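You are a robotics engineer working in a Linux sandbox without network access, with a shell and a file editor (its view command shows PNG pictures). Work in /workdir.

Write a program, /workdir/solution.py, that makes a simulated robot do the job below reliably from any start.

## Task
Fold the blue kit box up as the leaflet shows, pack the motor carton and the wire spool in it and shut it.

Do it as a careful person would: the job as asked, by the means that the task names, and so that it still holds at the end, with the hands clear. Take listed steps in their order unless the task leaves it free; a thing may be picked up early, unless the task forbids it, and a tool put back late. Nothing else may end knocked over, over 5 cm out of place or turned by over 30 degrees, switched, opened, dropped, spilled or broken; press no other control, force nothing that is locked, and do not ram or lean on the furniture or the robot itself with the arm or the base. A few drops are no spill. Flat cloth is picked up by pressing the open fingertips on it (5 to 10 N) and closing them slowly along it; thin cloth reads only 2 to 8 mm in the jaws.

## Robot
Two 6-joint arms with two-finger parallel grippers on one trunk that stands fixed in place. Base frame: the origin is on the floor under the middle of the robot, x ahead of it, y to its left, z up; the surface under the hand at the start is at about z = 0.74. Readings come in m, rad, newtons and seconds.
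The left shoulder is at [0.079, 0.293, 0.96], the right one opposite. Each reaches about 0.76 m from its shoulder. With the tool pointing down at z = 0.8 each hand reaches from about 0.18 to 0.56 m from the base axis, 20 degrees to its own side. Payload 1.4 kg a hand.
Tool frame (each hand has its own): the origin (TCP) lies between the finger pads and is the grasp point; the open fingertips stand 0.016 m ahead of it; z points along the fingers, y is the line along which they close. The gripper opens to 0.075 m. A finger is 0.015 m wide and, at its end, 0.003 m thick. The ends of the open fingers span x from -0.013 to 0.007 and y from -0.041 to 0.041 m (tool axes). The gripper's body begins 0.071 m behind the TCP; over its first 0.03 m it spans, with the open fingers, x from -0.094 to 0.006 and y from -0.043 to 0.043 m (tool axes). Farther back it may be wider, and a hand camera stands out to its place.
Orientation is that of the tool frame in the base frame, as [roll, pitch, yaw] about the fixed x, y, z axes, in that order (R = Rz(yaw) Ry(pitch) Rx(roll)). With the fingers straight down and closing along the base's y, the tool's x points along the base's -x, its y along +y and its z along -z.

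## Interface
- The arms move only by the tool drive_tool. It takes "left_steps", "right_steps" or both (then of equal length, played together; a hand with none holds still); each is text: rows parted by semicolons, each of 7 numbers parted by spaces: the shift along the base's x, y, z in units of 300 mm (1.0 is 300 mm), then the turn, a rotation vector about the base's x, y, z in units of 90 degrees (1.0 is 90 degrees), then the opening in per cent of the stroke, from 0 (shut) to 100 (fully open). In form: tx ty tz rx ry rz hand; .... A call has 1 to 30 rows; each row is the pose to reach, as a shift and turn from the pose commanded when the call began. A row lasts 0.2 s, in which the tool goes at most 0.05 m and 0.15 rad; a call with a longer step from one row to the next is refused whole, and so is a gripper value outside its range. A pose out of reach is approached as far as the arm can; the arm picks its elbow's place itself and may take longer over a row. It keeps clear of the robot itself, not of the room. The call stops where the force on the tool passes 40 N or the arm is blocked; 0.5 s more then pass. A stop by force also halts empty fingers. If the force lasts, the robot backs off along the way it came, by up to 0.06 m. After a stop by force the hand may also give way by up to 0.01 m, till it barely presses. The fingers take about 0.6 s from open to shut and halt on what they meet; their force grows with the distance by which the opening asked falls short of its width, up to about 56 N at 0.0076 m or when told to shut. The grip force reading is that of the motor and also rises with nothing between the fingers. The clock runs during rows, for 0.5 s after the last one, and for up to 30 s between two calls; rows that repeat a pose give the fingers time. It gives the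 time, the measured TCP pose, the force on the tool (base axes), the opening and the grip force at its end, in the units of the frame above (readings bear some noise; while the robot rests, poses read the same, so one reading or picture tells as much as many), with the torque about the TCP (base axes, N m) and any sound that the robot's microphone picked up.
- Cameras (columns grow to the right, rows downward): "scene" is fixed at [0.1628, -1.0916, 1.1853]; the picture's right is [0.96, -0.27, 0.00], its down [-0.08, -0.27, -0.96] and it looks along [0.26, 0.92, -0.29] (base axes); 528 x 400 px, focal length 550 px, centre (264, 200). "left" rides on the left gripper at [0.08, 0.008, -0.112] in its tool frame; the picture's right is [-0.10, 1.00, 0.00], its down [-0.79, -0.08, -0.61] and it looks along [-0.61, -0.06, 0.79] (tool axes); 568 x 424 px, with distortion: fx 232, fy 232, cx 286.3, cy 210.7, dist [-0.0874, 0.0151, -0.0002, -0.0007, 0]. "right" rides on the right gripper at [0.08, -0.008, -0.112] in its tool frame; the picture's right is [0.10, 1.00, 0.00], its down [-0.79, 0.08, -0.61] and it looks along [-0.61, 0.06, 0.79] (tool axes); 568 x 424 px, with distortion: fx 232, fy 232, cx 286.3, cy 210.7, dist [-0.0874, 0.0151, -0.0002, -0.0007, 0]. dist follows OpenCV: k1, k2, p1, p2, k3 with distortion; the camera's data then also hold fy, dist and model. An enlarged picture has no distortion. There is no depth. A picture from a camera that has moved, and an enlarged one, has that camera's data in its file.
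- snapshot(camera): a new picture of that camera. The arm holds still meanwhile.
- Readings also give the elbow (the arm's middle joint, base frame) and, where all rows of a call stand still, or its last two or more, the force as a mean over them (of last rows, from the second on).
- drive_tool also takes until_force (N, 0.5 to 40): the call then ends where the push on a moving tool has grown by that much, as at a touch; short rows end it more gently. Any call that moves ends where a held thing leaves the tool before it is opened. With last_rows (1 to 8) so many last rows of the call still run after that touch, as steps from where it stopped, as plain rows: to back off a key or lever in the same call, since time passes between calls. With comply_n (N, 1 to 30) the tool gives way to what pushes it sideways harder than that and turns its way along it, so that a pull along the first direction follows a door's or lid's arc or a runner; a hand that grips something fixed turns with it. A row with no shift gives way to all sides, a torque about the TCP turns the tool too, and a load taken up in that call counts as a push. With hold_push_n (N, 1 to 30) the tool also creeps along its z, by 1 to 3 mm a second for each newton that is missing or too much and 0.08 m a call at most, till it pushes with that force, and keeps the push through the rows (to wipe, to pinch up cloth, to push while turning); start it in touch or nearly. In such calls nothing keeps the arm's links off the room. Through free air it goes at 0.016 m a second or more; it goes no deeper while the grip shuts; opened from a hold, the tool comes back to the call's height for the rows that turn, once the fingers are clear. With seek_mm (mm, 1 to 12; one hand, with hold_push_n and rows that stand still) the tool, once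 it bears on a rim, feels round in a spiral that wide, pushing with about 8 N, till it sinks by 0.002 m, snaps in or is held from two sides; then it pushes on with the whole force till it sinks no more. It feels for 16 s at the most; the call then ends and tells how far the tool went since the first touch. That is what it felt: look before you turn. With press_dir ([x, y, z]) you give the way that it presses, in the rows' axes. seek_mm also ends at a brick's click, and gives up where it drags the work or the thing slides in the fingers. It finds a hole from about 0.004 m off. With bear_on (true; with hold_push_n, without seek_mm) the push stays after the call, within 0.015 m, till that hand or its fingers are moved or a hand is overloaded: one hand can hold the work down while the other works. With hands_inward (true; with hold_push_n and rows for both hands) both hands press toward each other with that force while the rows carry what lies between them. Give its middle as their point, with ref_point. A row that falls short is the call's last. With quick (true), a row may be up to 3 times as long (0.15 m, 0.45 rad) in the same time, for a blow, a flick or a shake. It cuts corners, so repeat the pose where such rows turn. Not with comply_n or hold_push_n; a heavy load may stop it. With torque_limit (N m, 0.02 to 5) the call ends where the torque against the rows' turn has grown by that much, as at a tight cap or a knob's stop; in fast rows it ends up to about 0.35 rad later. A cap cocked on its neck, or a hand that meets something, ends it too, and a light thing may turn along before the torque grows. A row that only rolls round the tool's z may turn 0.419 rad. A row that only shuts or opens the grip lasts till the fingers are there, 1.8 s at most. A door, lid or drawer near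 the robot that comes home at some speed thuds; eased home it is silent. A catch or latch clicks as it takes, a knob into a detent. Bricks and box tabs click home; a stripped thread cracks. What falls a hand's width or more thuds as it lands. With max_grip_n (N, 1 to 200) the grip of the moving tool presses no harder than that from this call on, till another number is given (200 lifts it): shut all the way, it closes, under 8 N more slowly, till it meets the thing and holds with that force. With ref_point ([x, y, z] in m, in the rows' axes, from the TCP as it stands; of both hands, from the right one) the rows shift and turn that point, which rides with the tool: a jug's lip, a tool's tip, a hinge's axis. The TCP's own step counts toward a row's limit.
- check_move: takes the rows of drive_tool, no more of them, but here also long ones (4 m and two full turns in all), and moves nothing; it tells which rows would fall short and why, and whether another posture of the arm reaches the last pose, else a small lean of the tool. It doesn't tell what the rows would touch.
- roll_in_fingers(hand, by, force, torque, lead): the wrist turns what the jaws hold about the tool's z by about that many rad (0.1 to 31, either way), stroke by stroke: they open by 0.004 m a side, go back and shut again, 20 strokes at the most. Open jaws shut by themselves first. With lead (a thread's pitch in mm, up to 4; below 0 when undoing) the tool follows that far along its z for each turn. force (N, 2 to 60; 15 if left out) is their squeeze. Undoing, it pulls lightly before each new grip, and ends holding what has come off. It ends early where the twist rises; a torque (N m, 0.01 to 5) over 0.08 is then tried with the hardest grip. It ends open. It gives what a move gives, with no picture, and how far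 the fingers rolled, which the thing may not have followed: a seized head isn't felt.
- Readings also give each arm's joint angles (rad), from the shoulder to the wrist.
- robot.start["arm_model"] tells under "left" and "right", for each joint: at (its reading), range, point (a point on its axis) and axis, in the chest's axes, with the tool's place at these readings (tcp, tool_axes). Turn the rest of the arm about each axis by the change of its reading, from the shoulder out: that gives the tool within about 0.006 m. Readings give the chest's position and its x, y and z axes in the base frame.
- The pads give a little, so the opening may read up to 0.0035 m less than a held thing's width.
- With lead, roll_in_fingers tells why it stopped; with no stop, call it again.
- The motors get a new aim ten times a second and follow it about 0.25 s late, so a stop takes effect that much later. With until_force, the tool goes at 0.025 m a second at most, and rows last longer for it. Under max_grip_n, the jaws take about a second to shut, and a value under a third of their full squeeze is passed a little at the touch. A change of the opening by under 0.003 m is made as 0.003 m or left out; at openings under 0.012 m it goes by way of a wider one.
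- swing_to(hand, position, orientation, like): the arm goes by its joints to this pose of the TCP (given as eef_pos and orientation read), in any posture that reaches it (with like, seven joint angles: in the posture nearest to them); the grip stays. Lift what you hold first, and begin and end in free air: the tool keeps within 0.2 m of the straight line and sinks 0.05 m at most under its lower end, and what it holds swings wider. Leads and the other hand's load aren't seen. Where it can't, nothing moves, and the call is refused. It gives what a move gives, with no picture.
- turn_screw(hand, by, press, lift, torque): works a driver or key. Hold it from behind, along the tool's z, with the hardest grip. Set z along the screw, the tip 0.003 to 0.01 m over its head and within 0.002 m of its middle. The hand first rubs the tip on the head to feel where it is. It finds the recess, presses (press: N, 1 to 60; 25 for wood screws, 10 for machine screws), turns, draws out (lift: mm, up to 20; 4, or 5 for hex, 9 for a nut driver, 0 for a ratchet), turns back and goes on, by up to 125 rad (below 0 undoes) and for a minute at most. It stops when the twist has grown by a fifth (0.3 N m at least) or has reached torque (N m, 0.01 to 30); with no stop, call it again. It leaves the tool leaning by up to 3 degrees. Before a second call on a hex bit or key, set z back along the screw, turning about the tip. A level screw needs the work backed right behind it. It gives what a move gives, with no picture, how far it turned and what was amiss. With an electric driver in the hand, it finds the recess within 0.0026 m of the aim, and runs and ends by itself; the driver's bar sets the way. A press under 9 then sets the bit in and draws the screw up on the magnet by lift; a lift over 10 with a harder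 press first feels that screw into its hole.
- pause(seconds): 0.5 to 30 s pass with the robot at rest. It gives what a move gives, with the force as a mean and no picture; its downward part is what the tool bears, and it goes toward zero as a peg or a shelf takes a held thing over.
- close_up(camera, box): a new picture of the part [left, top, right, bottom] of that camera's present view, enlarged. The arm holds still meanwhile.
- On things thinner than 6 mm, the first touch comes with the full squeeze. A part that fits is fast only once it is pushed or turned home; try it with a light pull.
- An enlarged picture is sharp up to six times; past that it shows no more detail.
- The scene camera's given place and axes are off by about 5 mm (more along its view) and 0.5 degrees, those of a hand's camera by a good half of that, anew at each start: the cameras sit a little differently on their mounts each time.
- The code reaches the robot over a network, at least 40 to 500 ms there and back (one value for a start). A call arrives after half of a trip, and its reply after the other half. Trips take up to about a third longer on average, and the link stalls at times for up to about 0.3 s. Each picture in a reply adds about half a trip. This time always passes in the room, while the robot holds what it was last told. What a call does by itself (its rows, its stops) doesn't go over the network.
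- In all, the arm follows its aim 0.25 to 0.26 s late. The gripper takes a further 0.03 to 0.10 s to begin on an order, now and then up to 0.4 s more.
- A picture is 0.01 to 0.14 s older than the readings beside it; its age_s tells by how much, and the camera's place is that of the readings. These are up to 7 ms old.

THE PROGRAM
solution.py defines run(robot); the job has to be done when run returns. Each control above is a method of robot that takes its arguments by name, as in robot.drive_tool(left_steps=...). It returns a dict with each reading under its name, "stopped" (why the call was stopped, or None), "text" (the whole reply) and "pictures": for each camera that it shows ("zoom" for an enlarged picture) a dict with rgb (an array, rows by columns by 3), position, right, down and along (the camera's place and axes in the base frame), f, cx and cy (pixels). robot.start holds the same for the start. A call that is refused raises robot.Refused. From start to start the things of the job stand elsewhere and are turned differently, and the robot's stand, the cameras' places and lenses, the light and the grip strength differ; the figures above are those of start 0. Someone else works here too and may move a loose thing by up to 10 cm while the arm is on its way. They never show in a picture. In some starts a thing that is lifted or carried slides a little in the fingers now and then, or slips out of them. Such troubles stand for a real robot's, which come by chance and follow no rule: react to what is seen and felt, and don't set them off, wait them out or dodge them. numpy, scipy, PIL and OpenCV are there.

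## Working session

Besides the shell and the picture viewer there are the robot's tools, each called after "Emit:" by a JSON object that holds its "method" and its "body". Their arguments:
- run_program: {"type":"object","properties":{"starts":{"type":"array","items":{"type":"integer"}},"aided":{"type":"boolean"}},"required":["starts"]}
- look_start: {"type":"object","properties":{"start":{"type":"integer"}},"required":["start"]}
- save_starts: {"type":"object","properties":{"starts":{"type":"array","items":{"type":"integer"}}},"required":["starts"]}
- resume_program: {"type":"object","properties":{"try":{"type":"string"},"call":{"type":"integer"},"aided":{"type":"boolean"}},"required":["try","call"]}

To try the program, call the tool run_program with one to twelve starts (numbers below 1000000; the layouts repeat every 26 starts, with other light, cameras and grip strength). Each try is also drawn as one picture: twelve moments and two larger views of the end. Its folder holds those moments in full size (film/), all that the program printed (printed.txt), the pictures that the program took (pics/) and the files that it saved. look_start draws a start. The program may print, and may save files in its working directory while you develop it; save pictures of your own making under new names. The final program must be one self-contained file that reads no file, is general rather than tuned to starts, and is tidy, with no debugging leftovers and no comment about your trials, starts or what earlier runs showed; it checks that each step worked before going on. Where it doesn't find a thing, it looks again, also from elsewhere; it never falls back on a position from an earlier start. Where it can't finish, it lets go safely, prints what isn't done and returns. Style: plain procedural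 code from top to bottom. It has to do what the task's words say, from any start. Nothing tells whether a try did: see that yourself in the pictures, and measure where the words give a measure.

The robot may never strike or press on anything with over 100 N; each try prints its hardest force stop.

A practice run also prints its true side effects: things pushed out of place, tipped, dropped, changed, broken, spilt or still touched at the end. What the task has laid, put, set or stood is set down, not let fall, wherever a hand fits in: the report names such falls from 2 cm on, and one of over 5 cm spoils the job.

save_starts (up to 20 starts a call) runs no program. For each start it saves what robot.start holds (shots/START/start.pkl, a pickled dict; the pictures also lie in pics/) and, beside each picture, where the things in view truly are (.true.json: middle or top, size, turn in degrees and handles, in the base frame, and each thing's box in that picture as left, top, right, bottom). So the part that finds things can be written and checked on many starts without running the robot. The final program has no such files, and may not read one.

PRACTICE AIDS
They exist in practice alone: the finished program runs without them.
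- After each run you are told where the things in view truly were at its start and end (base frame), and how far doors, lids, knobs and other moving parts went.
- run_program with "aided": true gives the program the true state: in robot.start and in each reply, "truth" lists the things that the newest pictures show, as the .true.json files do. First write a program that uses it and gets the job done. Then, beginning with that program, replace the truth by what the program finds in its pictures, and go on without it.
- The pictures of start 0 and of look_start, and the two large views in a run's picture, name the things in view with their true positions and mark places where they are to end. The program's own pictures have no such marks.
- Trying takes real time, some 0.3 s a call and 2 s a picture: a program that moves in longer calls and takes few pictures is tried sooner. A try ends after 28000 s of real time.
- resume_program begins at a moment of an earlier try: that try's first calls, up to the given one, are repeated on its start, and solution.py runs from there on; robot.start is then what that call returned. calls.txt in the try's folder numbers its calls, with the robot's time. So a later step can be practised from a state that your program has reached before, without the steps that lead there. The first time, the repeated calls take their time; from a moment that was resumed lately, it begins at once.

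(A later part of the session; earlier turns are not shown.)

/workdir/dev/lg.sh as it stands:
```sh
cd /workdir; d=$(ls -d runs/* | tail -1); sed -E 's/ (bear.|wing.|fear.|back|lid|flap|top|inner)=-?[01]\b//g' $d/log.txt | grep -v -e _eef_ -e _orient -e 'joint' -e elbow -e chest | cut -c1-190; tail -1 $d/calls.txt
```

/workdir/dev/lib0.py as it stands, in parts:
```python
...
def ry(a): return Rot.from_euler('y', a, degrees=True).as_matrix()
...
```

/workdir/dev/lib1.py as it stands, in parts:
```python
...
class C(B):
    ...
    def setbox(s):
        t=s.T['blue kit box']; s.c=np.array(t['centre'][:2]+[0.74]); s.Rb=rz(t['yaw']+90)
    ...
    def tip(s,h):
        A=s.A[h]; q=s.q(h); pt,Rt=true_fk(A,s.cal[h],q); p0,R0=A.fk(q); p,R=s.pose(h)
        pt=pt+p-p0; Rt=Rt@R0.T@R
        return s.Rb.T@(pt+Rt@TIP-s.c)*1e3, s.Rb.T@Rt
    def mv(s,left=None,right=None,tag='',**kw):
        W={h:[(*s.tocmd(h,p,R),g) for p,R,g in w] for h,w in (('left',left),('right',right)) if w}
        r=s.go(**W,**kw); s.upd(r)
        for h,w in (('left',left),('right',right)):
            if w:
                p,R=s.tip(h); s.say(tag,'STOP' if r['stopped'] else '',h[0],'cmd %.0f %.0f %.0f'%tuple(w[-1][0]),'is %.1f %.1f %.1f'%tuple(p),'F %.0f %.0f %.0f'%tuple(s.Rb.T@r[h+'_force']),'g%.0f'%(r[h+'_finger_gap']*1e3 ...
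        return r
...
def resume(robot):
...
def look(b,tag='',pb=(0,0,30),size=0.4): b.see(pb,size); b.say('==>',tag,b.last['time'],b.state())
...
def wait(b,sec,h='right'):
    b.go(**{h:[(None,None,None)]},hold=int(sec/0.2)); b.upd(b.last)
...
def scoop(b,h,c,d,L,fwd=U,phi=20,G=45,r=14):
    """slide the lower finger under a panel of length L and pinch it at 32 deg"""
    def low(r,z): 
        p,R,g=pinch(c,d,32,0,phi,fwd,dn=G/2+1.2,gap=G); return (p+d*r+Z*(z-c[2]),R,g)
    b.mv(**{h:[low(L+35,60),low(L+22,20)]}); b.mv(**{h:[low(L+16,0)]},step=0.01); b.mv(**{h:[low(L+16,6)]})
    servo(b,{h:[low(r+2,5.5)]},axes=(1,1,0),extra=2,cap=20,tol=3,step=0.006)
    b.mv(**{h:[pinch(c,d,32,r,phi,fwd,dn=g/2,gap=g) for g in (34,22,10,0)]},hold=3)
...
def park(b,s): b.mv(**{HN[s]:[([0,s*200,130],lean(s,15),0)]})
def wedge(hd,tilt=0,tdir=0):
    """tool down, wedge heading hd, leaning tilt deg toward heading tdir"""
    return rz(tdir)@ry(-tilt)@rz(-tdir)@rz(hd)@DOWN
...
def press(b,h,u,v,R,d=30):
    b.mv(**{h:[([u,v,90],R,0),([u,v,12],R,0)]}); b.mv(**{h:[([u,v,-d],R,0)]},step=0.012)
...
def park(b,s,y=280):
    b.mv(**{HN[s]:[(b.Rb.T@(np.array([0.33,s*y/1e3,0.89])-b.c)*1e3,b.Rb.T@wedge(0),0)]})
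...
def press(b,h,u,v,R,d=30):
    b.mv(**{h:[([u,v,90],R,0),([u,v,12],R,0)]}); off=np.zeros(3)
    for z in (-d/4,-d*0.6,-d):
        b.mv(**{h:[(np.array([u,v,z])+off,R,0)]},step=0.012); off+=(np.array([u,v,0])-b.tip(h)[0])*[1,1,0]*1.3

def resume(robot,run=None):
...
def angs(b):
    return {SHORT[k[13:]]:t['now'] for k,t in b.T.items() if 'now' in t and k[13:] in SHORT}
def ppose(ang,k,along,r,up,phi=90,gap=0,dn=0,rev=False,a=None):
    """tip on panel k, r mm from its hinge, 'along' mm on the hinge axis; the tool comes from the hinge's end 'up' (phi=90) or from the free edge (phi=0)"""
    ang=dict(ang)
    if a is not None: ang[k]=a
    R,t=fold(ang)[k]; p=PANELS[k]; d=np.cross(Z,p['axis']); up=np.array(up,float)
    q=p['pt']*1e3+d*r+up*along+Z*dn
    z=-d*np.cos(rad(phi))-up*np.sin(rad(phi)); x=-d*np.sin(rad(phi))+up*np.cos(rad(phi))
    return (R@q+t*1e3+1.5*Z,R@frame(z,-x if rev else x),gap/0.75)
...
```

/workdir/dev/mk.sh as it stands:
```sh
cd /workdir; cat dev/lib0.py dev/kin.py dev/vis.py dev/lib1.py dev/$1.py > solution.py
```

Emit:
{"method": "resume_program", "body": {"try": "047_start14", "call": 183, "aided": true}}

```text
start 14: the program ran to its end; ended at 404 s after 26 calls; force stops 0; side effects: kit box roll is still touched; picture: runs/048_start14/film.png
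truly, at the start (base frame, m): blue kit box middle [0.386, -0.01, 0.741], turned -99.0 degrees; motor carton middle [0.458, 0.267, 0.754], turned 42.0 degrees; blue kit box inside top [0.388, -0.01, 0.743], turned -99.0 degrees; wire spool middle [0.478, -0.206, 0.753], turned -111.0 degrees; blue kit box left front ear middle [0.304, 0.112, 0.741], turned to -0.0 degrees (shut 90.0, open 0.0); blue kit box left side middle [0.403, 0.097, 0.741], turned to 0.0 degrees (shut 90.0, open 0.0); blue kit box left back ear middle [0.499, 0.081, 0.741], turned to 0.0 degrees (shut 90.0, open 0.0); blue kit box front wall middle [0.289, 0.005, 0.741], turned to -0.0 degrees (shut 90.0, open 0.0); blue kit box wall top middle [0.264, 0.009, 0.741], turned to -0.0 degrees (shut 90.0, open 0.0); blue kit box inner wall middle [0.24, 0.013, 0.741], turned to -0.0 degrees (shut 90.0, open 0.0); blue kit box back wall middle [0.483, -0.026, 0.741], turned to -0.0 degrees (shut 90.0, open 0.0); blue kit box left lid wing middle [0.593, 0.056, 0.741], turned to 0.0 degrees (shut 90.0, open 0.0); blue kit box right front ear middle [0.27, -0.101, 0.741], turned to -0.0 degrees (shut 90.0, open 0.0); blue kit box right side middle [0.369, -0.117, 0.741], turned to 0.0 degrees (shut 90.0, open 0.0); blue kit box lid middle [0.575, -0.04, 0.741], turned to 0.0 degrees (shut 90.0, open 0.0); blue kit box right back ear middle [0.465, -0.132, 0.741], turned to 0.0 degrees (shut 90.0, open 0.0)
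truly, at the end (base frame, m): blue kit box middle [0.372, -0.005, 0.741], turned -1.0 degrees; motor carton middle [0.49, 0.382, 0.754], turned 0.0 degrees; blue kit box inside top [0.372, -0.003, 0.743], turned -1.0 degrees; wire spool middle [0.488, -0.361, 0.753], turned -110.0 degrees; blue kit box wall top middle [0.37, -0.079, 0.785], turned to 78.0 degrees (shut 90.0, open 0.0); blue kit box inner wall middle [0.37, -0.075, 0.765], turned to 100.8 degrees (shut 90.0, open 0.0); blue kit box front wall middle [0.37, -0.082, 0.763], turned to 89.5 degrees (shut 90.0, open 0.0); blue kit box right back ear middle [0.436, 0.069, 0.764], turned to 84.3 degrees (shut 90.0, open 0.0); blue kit box left side middle [0.285, -0.003, 0.763], turned to 88.6 degrees (shut 90.0, open 0.0); blue kit box right side middle [0.459, -0.007, 0.763], turned to 88.4 degrees (shut 90.0, open 0.0); blue kit box back wall middle [0.374, 0.093, 0.741], turned to -0.0 degrees (shut 90.0, open 0.0); blue kit box left back ear middle [0.311, 0.073, 0.763], turned to 82.0 degrees (shut 90.0, open 0.0); blue kit box right lid wing middle [0.475, 0.187, 0.742], turned to 0.7 degrees (shut 90.0, open 0.0); blue kit box lid middle [0.376, 0.186, 0.741], turned to -0.0 degrees (shut 90.0, open 0.0); blue kit box left lid wing middle [0.278, 0.191, 0.742], turned to 0.6 degrees (shut 90.0, open 0.0); blue kit box lid flap middle [0.378, 0.275, 0.742], turned to 0.3 degrees (shut 90.0, open 0.0)
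truly, parts that move: blue kit box left front ear turns from 90 (shut) to 0 (open) degrees: -0 at the start, -0 to -0 on the way, -0 at the end; blue kit box left side turns from 90 (shut) to 0 (open) degrees: 0 at the start, 0 to 89.1 on the way, 88.6 at the end; blue kit box left back ear turns from 90 (shut) to 0 (open) degrees: 0 at the start, -0.7 to 141.2 on the way, 82 at the end; blue kit box front wall turns from 90 (shut) to 0 (open) degrees: -0 at the start, -0 to 90.6 on the way, 89.5 at the end; blue kit box wall top turns from 90 (shut) to 0 (open) degrees: -0 at the start, -0 to 82.4 on the way, 78 at the end; blue kit box inner wall turns from 90 (shut) to 0 (open) degrees: -0 at the start, -0 to 100.9 on the way, 100.8 at the end; blue kit box back wall turns from 90 (shut) to 0 (open) degrees: -0 at the start, -1.5 to 0.1 on the way, -0 at the end; blue kit box left lid wing turns from 90 (shut) to 0 (open) degrees: 0 at the start, 0 to 0.6 on the way, 0.6 at the end
```

```bash
cd /workdir; sh dev/lg.sh | sed -E 's/(fear.|side.)=[0-9]+ ?//g' | tail -46
```

```text
  r cmd -71 9 12 is -72.3 9.2 12.2 F -1 0 2 g8 box(-0,1,y90,t0) inner=101 front=90 top=80 
  r cmd -71 9 12 is -72.6 9.2 11.7 F 0 -0 1 g30 box(-0,1,y90,t0) inner=101 front=90 top=78 
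  r cmd -71 9 102 is -73.6 11.5 95.8 F -0 -0 -2 g30 box(-0,1,y90,t0) inner=101 front=90 top=78 
  r cmd -62 10 56 is -63.9 7.8 54.7 F 0 -1 2 g0 box(0,0,y90,t0) inner=101 front=90 top=78 
  r cmd -62 10 37 is -61.1 7.4 43.9 F -1 2 4 g0 box(0,0,y90,t0) inner=101 front=90 top=78 
  r cmd -63 13 27 is -58.4 7.9 42.8 F -2 -1 7 g0 box(0,0,y90,t0) inner=101 front=90 top=78 
  r cmd -68 16 16 is -58.2 7.9 42.0 F -1 -1 10 g0 box(0,0,y90,t0) inner=101 front=91 top=78 
  l cmd 92 87 17 is 94.2 85.8 15.8 F -1 -1 0 g40 box(0,0,y90,t0) inner=101 front=91 top=78 
  l cmd 91 81 18 is 93.0 83.5 15.2 F 1 2 1 g2 box(1,1,y91,t0) inner=101 front=90 top=78 bearL=20 
  l cmd 58 78 18 is 60.0 72.0 15.0 F 0 -4 1 g2 box(-1,-0,y87,t1) inner=101 front=90 top=78 bearL=141 
==> ear over 370.5 box(-1,-0,y87,t1) inner=101 front=90 top=78 bearL=141
  l cmd 74 69 18 is 76.1 68.7 15.6 F -1 -1 -1 g2 box(1,3,y89,t0) inner=101 front=90 top=78 bearL=89 
  l cmd 74 69 18 is 76.4 68.7 15.6 F -0 1 -0 g24 box(1,3,y89,t0) inner=101 front=90 top=78 bearL=82 
  l cmd 74 71 92 is 76.4 70.5 84.8 F 0 0 -2 g24 box(1,3,y89,t0) inner=101 front=90 top=78 bearL=82 
==> ear 377.9 box(1,3,y89,t0) inner=101 front=90 top=78 bearL=82
  l cmd 110 -87 23 is 110.8 -90.1 23.4 F 0 1 2 g40 box(1,3,y89,t0) inner=101 front=90 top=78 bearL=82 
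  l cmd 110 -87 23 is 109.5 -87.7 23.2 F -0 -0 2 g2 box(1,2,y89,t0) inner=101 front=90 top=78 bearL=82 
  l cmd 42 -69 24 is 43.4 -66.9 23.8 F -1 -1 2 g2 box(1,1,y89,t0) inner=101 front=90 top=78 bearL=82 bearR=146 
==> ear over 396.5 box(1,1,y89,t0) inner=101 front=90 top=78 bearL=82 bearR=146
  l cmd 75 -51 24 is 75.1 -52.1 24.0 F 0 4 2 g2 box(1,1,y89,t0) inner=101 front=90 top=78 bearL=82 bearR=89 
  l cmd 75 -51 24 is 74.9 -52.4 23.7 F 0 -0 0 g24 box(1,1,y89,t0) inner=101 front=90 top=78 bearL=82 bearR=84 
  l cmd 75 -53 92 is 75.7 -53.0 86.6 F -4 -6 0 g24 box(1,1,y89,t0) inner=101 front=90 top=78 bearL=82 bearR=84 
==> ear 403.9 box(1,1,y89,t0) inner=101 front=90 top=78 bearL=82 bearR=84
209 404.2 s close_up
```

```bash
cd /workdir; cat >> dev/lib1.py <<'E'
def flap_pose(back,lid,flap,r=14,gap=0,v=10,phi=20,dz=0,du=0):
    p,R,g=ppose(dict(back=back,lid=lid,flap=flap),'flap',v,r,V,phi=phi,gap=gap); return (p+dz*Z+du*U,R,g)
def back_wall(b):
    scoop(b,'left',np.array([263,10,1.5]),U,34.5,fwd=-V)
    for k in ((15,0,15),(35,0,5),(55,0,0),(75,0,0),(92,5,0)): b.mv(left=[flap_pose(*k)],astep=0.13)
    wait(b,3,'left'); look(b,'back up',(100,0,80),0.5)
    b.mv(left=[flap_pose(k,0,5) for k in (75,55)]); b.mv(left=[flap_pose(55,0,5,gap=24)],hold=2); b.mv(left=[flap_pose(55,0,5,r=70,gap=24)]); look(b,'back',(100,0,80),0.5)
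def wing(b,s):
    k='wingL' if s>0 else 'wingR'; A=angs(b); a0=12 if s>0 else 0
    P=lambda a,along=226,**kw: ppose(A,k,along,22,U,a=a,**kw)
    b.mv(left=[P(a0,320,gap=40),P(a0,gap=40)]); b.mv(left=[P(a0)],hold=3)
    b.mv(left=[P(a) for a in np.linspace(a0,150,18)[1:]],astep=0.135,hold=18); look(b,'wing over',(150,0,100),0.35)
    b.mv(left=[P(a) for a in np.linspace(150,85,9)[1:]],astep=0.135)
    b.mv(left=[P(85,gap=24)],hold=2); b.mv(left=[P(85,320,gap=24)]); look(b,'wing',(150,0,100),0.35)
E
cat > dev/e39.py <<'E'
def run(robot):
    b=resume(robot,48); park(b,1)
    p,R=b.tip('right'); b.mv(right=[(p+50*Z,R,0)]); b.setbox()
    press(b,'right',-5,10,ry(-25)@wedge(-90)); b.setbox()
    back_wall(b); b.setbox(); wing(b,1); b.setbox(); wing(b,-1)
E
sh dev/mk.sh e39
```

```text
(no output)
```

Emit:
{"method": "resume_program", "body": {"try": "048_start14", "call": 209, "aided": true}}

```text
start 14: the program crashed; ended at 453 s after 29 calls; force stops 0; side effects: kit box is still touched; picture: runs/049_start14/film.png
truly, at the start (base frame, m): blue kit box middle [0.386, -0.01, 0.741], turned -99.0 degrees; motor carton middle [0.458, 0.267, 0.754], turned 42.0 degrees; blue kit box inside top [0.388, -0.01, 0.743], turned -99.0 degrees; wire spool middle [0.478, -0.206, 0.753], turned -111.0 degrees; blue kit box left front ear middle [0.304, 0.112, 0.741], turned to -0.0 degrees (shut 90.0, open 0.0); blue kit box left side middle [0.403, 0.097, 0.741], turned to 0.0 degrees (shut 90.0, open 0.0); blue kit box left back ear middle [0.499, 0.081, 0.741], turned to 0.0 degrees (shut 90.0, open 0.0); blue kit box front wall middle [0.289, 0.005, 0.741], turned to -0.0 degrees (shut 90.0, open 0.0); blue kit box wall top middle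 [0.264, 0.009, 0.741], turned to -0.0 degrees (shut 90.0, open 0.0); blue kit box inner wall middle [0.24, 0.013, 0.741], turned to -0.0 degrees (shut 90.0, open 0.0); blue kit box back wall middle [0.483, -0.026, 0.741], turned to -0.0 degrees (shut 90.0, open 0.0); blue kit box left lid wing middle [0.593, 0.056, 0.741], turned to 0.0 degrees (shut 90.0, open 0.0); blue kit box right front ear middle [0.27, -0.101, 0.741], turned to -0.0 degrees (shut 90.0, open 0.0); blue kit box right side middle [0.369, -0.117, 0.741], turned to 0.0 degrees (shut 90.0, open 0.0); blue kit box lid middle [0.575, -0.04, 0.741], turned to 0.0 degrees (shut 90.0, open 0.0); blue kit box right back ear middle [0.465, -0.132, 0.741], turned to 0.0 degrees (shut 90.0, open 0.0)
truly, at the end (base frame, m): blue kit box middle [0.373, 0.0, 0.741], turned -1.0 degrees; motor carton middle [0.49, 0.382, 0.754], turned 0.0 degrees; blue kit box inside top [0.373, 0.002, 0.743], turned -1.0 degrees; wire spool middle [0.488, -0.361, 0.753], turned -110.0 degrees; blue kit box inner wall middle [0.371, -0.069, 0.765], turned to 100.9 degrees (shut 90.0, open 0.0); blue kit box front wall middle [0.371, -0.076, 0.763], turned to 89.5 degrees (shut 90.0, open 0.0); blue kit box wall top middle [0.371, -0.073, 0.785], turned to 78.0 degrees (shut 90.0, open 0.0); blue kit box left front ear middle [0.311, -0.072, 0.764], turned to 89.5 degrees (shut 90.0, open 0.0); blue kit box left side middle [0.285, 0.002, 0.763], turned to 88.5 degrees (shut 90.0, open 0.0); blue kit box right front ear middle [0.431, -0.074, 0.764], turned to 89.7 degrees (shut 90.0, open 0.0); blue kit box right side middle [0.46, -0.001, 0.763], turned to 88.4 degrees (shut 90.0, open 0.0); blue kit box left back ear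 middle [0.311, 0.078, 0.763], turned to 82.0 degrees (shut 90.0, open 0.0); blue kit box back wall middle [0.374, 0.099, 0.741], turned to 0.1 degrees (shut 90.0, open 0.0); blue kit box lid flap middle [0.378, 0.28, 0.741], turned to 0.0 degrees (shut 90.0, open 0.0); blue kit box right back ear middle [0.437, 0.075, 0.764], turned to 84.2 degrees (shut 90.0, open 0.0); blue kit box left lid wing middle [0.278, 0.196, 0.742], turned to 0.6 degrees (shut 90.0, open 0.0)
truly, parts that move: blue kit box left front ear turns from 90 (shut) to 0 (open) degrees: -0 at the start, -0 to 90.5 on the way, 89.5 at the end; blue kit box left side turns from 90 (shut) to 0 (open) degrees: 0 at the start, 0 to 89.1 on the way, 88.5 at the end; blue kit box left back ear turns from 90 (shut) to 0 (open) degrees: 0 at the start, -0.7 to 141.2 on the way, 82 at the end; blue kit box front wall turns from 90 (shut) to 0 (open) degrees: -0 at the start, -0 to 90.6 on the way, 89.5 at the end; blue kit box wall top turns from 90 (shut) to 0 (open) degrees: -0 at the start, -0 to 79.7 on the way, 78 at the end; blue kit box inner wall turns from 90 (shut) to 0 (open) degrees: -0 at the start, -0 to 100.9 on the way, 100.9 at the end; blue kit box back wall turns from 90 (shut) to 0 (open) degrees: -0 at the start, -0.6 to 0.1 on the way, 0.1 at the end; blue kit box left lid wing turns from 90 (shut) to 0 (open) degrees: 0 at the start, 0 to 0.6 on the way, 0.6 at the end
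Traceback (most recent call last):
  File "solution.py", line 554, in run
    back_wall(b); b.setbox(); wing(b,1); b.setbox(); wing(b,-1)
                              ~~~~^^^^^
  File "solution.py", line 547, in wing
    b.mv(left=[P(a) for a in np.linspace(a0,150,18)[1:]],astep=0.135,hold=18); look(b,'wing over',(150,0,100),0.35)
    ~~~~^^^^^^^^^^^^^^^^^^^^^^^^^^^^^^^^^^^^^^^^^^^^^^^^^^^^^^^^^^^^^^^^^^^^^
  File "solution.py", line 287, in mv
    r=s.go(**W,**kw); s.upd(r)
  File "solution.py", line 33, in go
    r=s.r.drive_tool(**a,**kw); s.last=r; s.log.append({k:v for k,v in r.items() if k!='pictures'})
Refused: row 1 steps farther than a row can; nothing moved
```

```bash
cd /workdir; sed -i 's/sed -E .s\/ (bear/sed -E "s\/(fear.|side.|front|top|inner)=(7[6-9]|[89][0-9]|10[0-3]) ?\/\/g" $d\/log.txt | sed -E '"'"'s\/ (bear/; s/b\/\/g. \$d\/log.txt/b\/\/g'"'"'/' dev/lg.sh; cat dev/lg.sh; sh dev/lg.sh | tail -46
```

```text
cd /workdir; d=$(ls -d runs/* | tail -1); sed -E "s/(fear.|side.|front|top|inner)=(7[6-9]|[89][0-9]|10[0-3]) ?//g" $d/log.txt | sed -E 's/ (bear.|wing.|fear.|back|lid|flap|top|inner)=-?[01]\b//g' | grep -v -e _eef_ -e _orient -e 'joint' -e elbow -e chest | cut -c1-190; tail -1 $d/calls.txt
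  l cmd 284 47 150 is 284.9 44.5 143.5 F -0 -1 -0 g0 box(0,0,y89,t0) bearR=84 bearL=82 
  r cmd -58 9 92 is -60.4 10.2 85.6 F -0 -1 -1 g0 box(-2,2,y89,t0) bearR=84 bearL=82 
  r cmd -5 10 12 is -5.3 8.3 11.0 F 0 0 1 g0 box(0,0,y89,t0) bearR=84 bearL=82 
  r cmd -5 10 -8 is -5.0 8.4 2.7 F -3 2 8 g0 box(1,-1,y89,t0) bearR=84 bearL=82 
  r cmd -5 12 -18 is -2.5 7.3 2.0 F -5 3 11 g0 box(3,-2,y89,t0) bearR=84 bearL=82 
  r cmd -8 16 -30 is -0.1 6.8 1.1 F -5 0 16 g0 box(6,-2,y89,t0) bearR=84 bearL=82 
  l cmd 307 10 40 is 311.7 7.6 36.8 F -0 0 1 g45 box(0,0,y89,t0) bearR=84 bearL=82 
  l cmd 301 10 20 is 307.0 6.6 21.9 F 2 1 3 g45 box(0,0,y89,t0) bearR=84 bearL=82 
  l cmd 301 10 26 is 305.6 7.2 23.0 F -0 0 0 g45 box(0,0,y89,t0) bearR=84 bearL=82 
  l cmd 266 10 26 is 282.8 -5.0 22.0 F 6 1 2 g45 box(0,0,y89,t0) bearR=84 bearL=82 
  l cmd 252 24 26 is 281.0 -3.4 21.8 F 10 -0 3 g45 box(0,0,y89,t0) bearR=84 bearL=82 
  l cmd 252 24 26 is 281.1 -3.4 21.7 F 10 0 3 g45 box(0,0,y89,t0) bearR=84 bearL=82 
  l cmd 275 10 9 is 277.0 10.7 5.2 F -1 1 2 g0 box(0,0,y89,t0) bearR=84 bearL=82 
  l cmd 269 10 57 is 272.9 11.7 49.2 F 1 -2 -2 g0 box(0,0,y89,t0) bearR=84 bearL=82 
  l cmd 240 10 117 is 241.9 9.8 111.5 F 1 -2 -2 g0 box(0,0,y89,t0) bearR=84 bearL=82 
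  l cmd 192 10 166 is 191.7 10.9 159.5 F 0 3 -2 g0 box(0,0,y89,t0) bearR=84 bearL=82 
  l cmd 128 10 195 is 128.2 10.8 187.7 F 1 4 -2 g0 box(1,0,y89,t0) bearR=84 bearL=82 
  l cmd 56 10 201 is 57.6 8.0 195.8 F 4 3 -2 g0 box(1,0,y89,t0) bearR=84 bearL=82 
==> back up 437.8 box(1,0,y89,t0) bearR=84 bearL=82
  l cmd 190 10 166 is 189.0 11.0 163.7 F -1 -0 1 g0 box(1,0,y89,t0) bearR=84 bearL=82 
  l cmd 190 10 166 is 188.9 11.2 162.8 F 0 -0 0 g24 box(1,0,y89,t0) bearR=84 bearL=82 
  l cmd 218 10 215 is 220.1 9.6 206.9 F -0 0 -2 g24 box(1,0,y89,t0) bearR=84 bearL=82 
==> back 443.1 box(1,0,y89,t0) bearR=84 bearL=82
REACH left [319.9916 104.5192   6.499 ] 0.024 [-0.87  1.42  1.69  1.54  0.85  1.8 ]
REACH left [225.9816 102.3823  12.169 ] 0.006 [-0.56  1.32  2.    1.41  0.54  2.06]
REACH left [225.977  100.7184  14.8016] 0.037 [-0.55  1.28  2.01  1.42  0.53  2.06]
REACH left [225.9729  98.6994  17.1728] 0.068 [-0.54  1.25  2.02  1.44  0.52  2.06]
REACH left [225.9693  96.3659  19.2353] 0.099 [-0.52  1.21  2.03  1.46  0.51  2.06]
REACH left [225.9663  93.7644  20.9475] 0.13 [-0.51  1.18  2.03  1.48  0.5   2.06]
REACH left [225.964   90.9473  22.2753] 0.161 [-0.5   1.15  2.03  1.5   0.48  2.06]
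REACH left [225.9624  87.9709  23.1919] 0.191 [-0.49  1.13  2.02  1.52  0.47  2.06]
REACH left [225.9615  84.8949  23.6791] 0.224 [-0.47  1.1   2.01  1.54  0.47  2.06]
REACH left [225.9614  81.7809  23.7271] 0.174 [-0.42  1.23  1.81  1.54  0.38 -2.06]
REACH left [225.9621  78.6914  23.3349] 0.142 [-0.41  1.26  1.77  1.54  0.37 -2.06]
REACH left [225.9636  75.6882  22.5103] 0.111 [-0.4   1.28  1.73  1.54  0.36 -2.06]
REACH left [225.9657  72.8315  21.2699] 0.081 [-0.39  1.3   1.68  1.54  0.36 -2.06]
REACH left [225.9686  70.1786  19.6386] 0.055 [-0.39  1.33  1.64  1.54  0.35 -2.06]
REACH left [225.972   67.7826  17.649 ] 0.041 [-0.38  1.35  1.59  1.54  0.35 -2.06]
REACH left [225.9761  65.6916  15.341 ] 0.051 [-0.37  1.38  1.54  1.54  0.35 -2.06]
REACH left [225.9806  63.9474  12.7609] 0.076 [-0.36  1.41  1.48  1.54  0.35 -2.06]
237 453.1 s drive_tool
```

```bash
cd /workdir; ls; wc -l dev/*.py | tail -60; cat dev/lib0.py; cat dev/mk.sh dev/lg.sh
```

```text
dev
pics
runs
shots
solution.py
start0
   20 dev/cal1.py
   27 dev/cal2.py
   18 dev/cal3.py
    8 dev/e1.py
   15 dev/e10.py
   17 dev/e11.py
   23 dev/e12.py
   25 dev/e13.py
   28 dev/e14.py
   35 dev/e15.py
   19 dev/e16.py
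   19 dev/e17.py
   52 dev/e18.py
   15 dev/e19.py
    5 dev/e2.py
   11 dev/e20.py
    4 dev/e21.py
   12 dev/e22.py
    7 dev/e23.py
    4 dev/e24.py
    4 dev/e25.py
   11 dev/e26.py
   13 dev/e27.py
   14 dev/e28.py
   10 dev/e29.py
   18 dev/e3.py
   13 dev/e30.py
   13 dev/e31.py
   12 dev/e32.py
   16 dev/e33.py
   16 dev/e34.py
   22 dev/e35.py
    9 dev/e36.py
    6 dev/e37.py
    5 dev/e38.py
    5 dev/e39.py
   19 dev/e4.py
   18 dev/e5.py
   18 dev/e6.py
   21 dev/e7.py
   21 dev/e8.py
   18 dev/e9.py
   38 dev/kin.py
   55 dev/lib0.py
  299 dev/lib1.py
   14 dev/mont.py
    7 dev/off.py
   11 dev/r1.py
    4 dev/r2.py
  157 dev/vis.py
 1251 total
import numpy as np, pickle, time
from scipy.spatial.transform import Rotation as Rot
np.set_printoptions(precision=4, suppress=True, linewidth=200)
DOWN = np.diag([-1.0, 1.0, -1.0])
def rz(a): return Rot.from_euler('z', a, degrees=True).as_matrix()
def ry(a): return Rot.from_euler('y', a, degrees=True).as_matrix()
def rx(a): return Rot.from_euler('x', a, degrees=True).as_matrix()
class B:
    def __init__(s, robot):
        s.r = robot; s.last = robot.start; s.log=[]
        s.cmd = {h: [np.array(robot.start[h+'_eef_pos']), Rot.from_euler('xyz', robot.start[h+'_orientation']).as_matrix(), robot.start[h+'_finger_gap']/0.075*100] for h in ('left','right')}
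    def pose(s,h):
        return np.array(s.last[h+'_eef_pos']), Rot.from_euler('xyz', s.last[h+'_orientation']).as_matrix()
    def path(s, h, wps, step=0.03, astep=0.12):
        p,R,g = s.cmd[h]; out=[]
        for w in wps:
            p1 = p if w[0] is None else np.array(w[0],float); R1 = R if w[1] is None else w[1]; g1 = g if w[2] is None else w[2]
            rv = Rot.from_matrix(R1@R.T).as_rotvec()
            n = max(1,int(np.ceil(max(np.linalg.norm(p1-p)/step, np.linalg.norm(rv)/astep))))
            for i in range(1,n+1):
                out.append((p+(p1-p)*i/n, Rot.from_rotvec(rv*i/n).as_matrix()@R, g+(g1-g)*i/n))
            p,R,g=p1,R1,g1
        return out
    def go(s, left=None, right=None, step=0.03, astep=0.12, hold=0, **kw):
        P = {h: s.path(h,w,step,astep) for h,w in (('left',left),('right',right)) if w is not None}
        n = max(len(v) for v in P.values())+hold
        for h in P: P[h] += [P[h][-1]]*(n-len(P[h]))
        for i in range(0,n,30):
            a={}
            for h in P:
                p0,R0,_=s.cmd[h]
                a[h+'_steps']=";".join(" ".join("%.5f"%v for v in list((p-p0)/0.3)+list(Rot.from_matrix(R@R0.T).as_rotvec()/(np.pi/2))+[min(100,max(0,g))]) for p,R,g in P[h][i:i+30])
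            r=s.r.drive_tool(**a,**kw); s.last=r; s.log.append({k:v for k,v in r.items() if k!='pictures'})
            for h in P: s.cmd[h]=list(P[h][min(i+29,n-1)])
            s.keep()
            if r['stopped']:
                print('STOPPED',r['stopped'][:90])
                for h in s.cmd: s.cmd[h][:2]=s.pose(h)
                break
            for h in P:
                if h+' hand out of reach' in r['text'] and np.linalg.norm(s.pose(h)[0]-s.cmd[h][0])>0.008: s.cmd[h][:2]=s.pose(h)
        s.keep()
        return r
    def keep(s):
        s.hist=getattr(s,'hist',{}); s.hist[s.last['time']]={h:list(v) for h,v in s.cmd.items()}; pickle.dump(s.hist,open('cmds.pkl','wb'))
    def show(s,h,tag=''):
        p,R=s.pose(h); pc,Rc,_=s.cmd[h]
        print(tag,h,'t',s.last['time'],'p',p,'err mm',np.round((p-pc)*1e3,1),'deg',np.round(Rot.from_matrix(R@Rc.T).as_rotvec(degrees=True),1),'F',s.last[h+'_force'],'gap',s.last[h+'_finger_gap'],'q',s.last[h+'_joint angles'])
    def zoom_at(s, P, size, cam='scene'):
        c=s.r.start['pictures']['scene'] if not hasattr(s,'sc') else s.sc
        d=np.array(P)-c['position']; z=d@c['along']
        u=c['cx']+c['f']*(d@c['right'])/z; v=c['cy']+c['f']*(d@c['down'])/z; w=c['f']*size/z/2
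        h=w*400/528
        box=[int(max(0,u-w)),int(max(0,v-h)),int(min(528,u+w)),int(min(400,v+h))]
        return s.r.close_up(camera='scene',box=box)
cd /workdir; cat dev/lib0.py dev/kin.py dev/vis.py dev/lib1.py dev/$1.py > solution.py
cd /workdir; d=$(ls -d runs/* | tail -1); sed -E "s/(fear.|side.|front|top|inner)=(7[6-9]|[89][0-9]|10[0-3]) ?//g" $d/log.txt | sed -E 's/ (bear.|wing.|fear.|back|lid|flap|top|inner)=-?[01]\b//g' | grep -v -e _eef_ -e _orient -e 'joint' -e elbow -e chest | cut -c1-190; tail -1 $d/calls.txt
```

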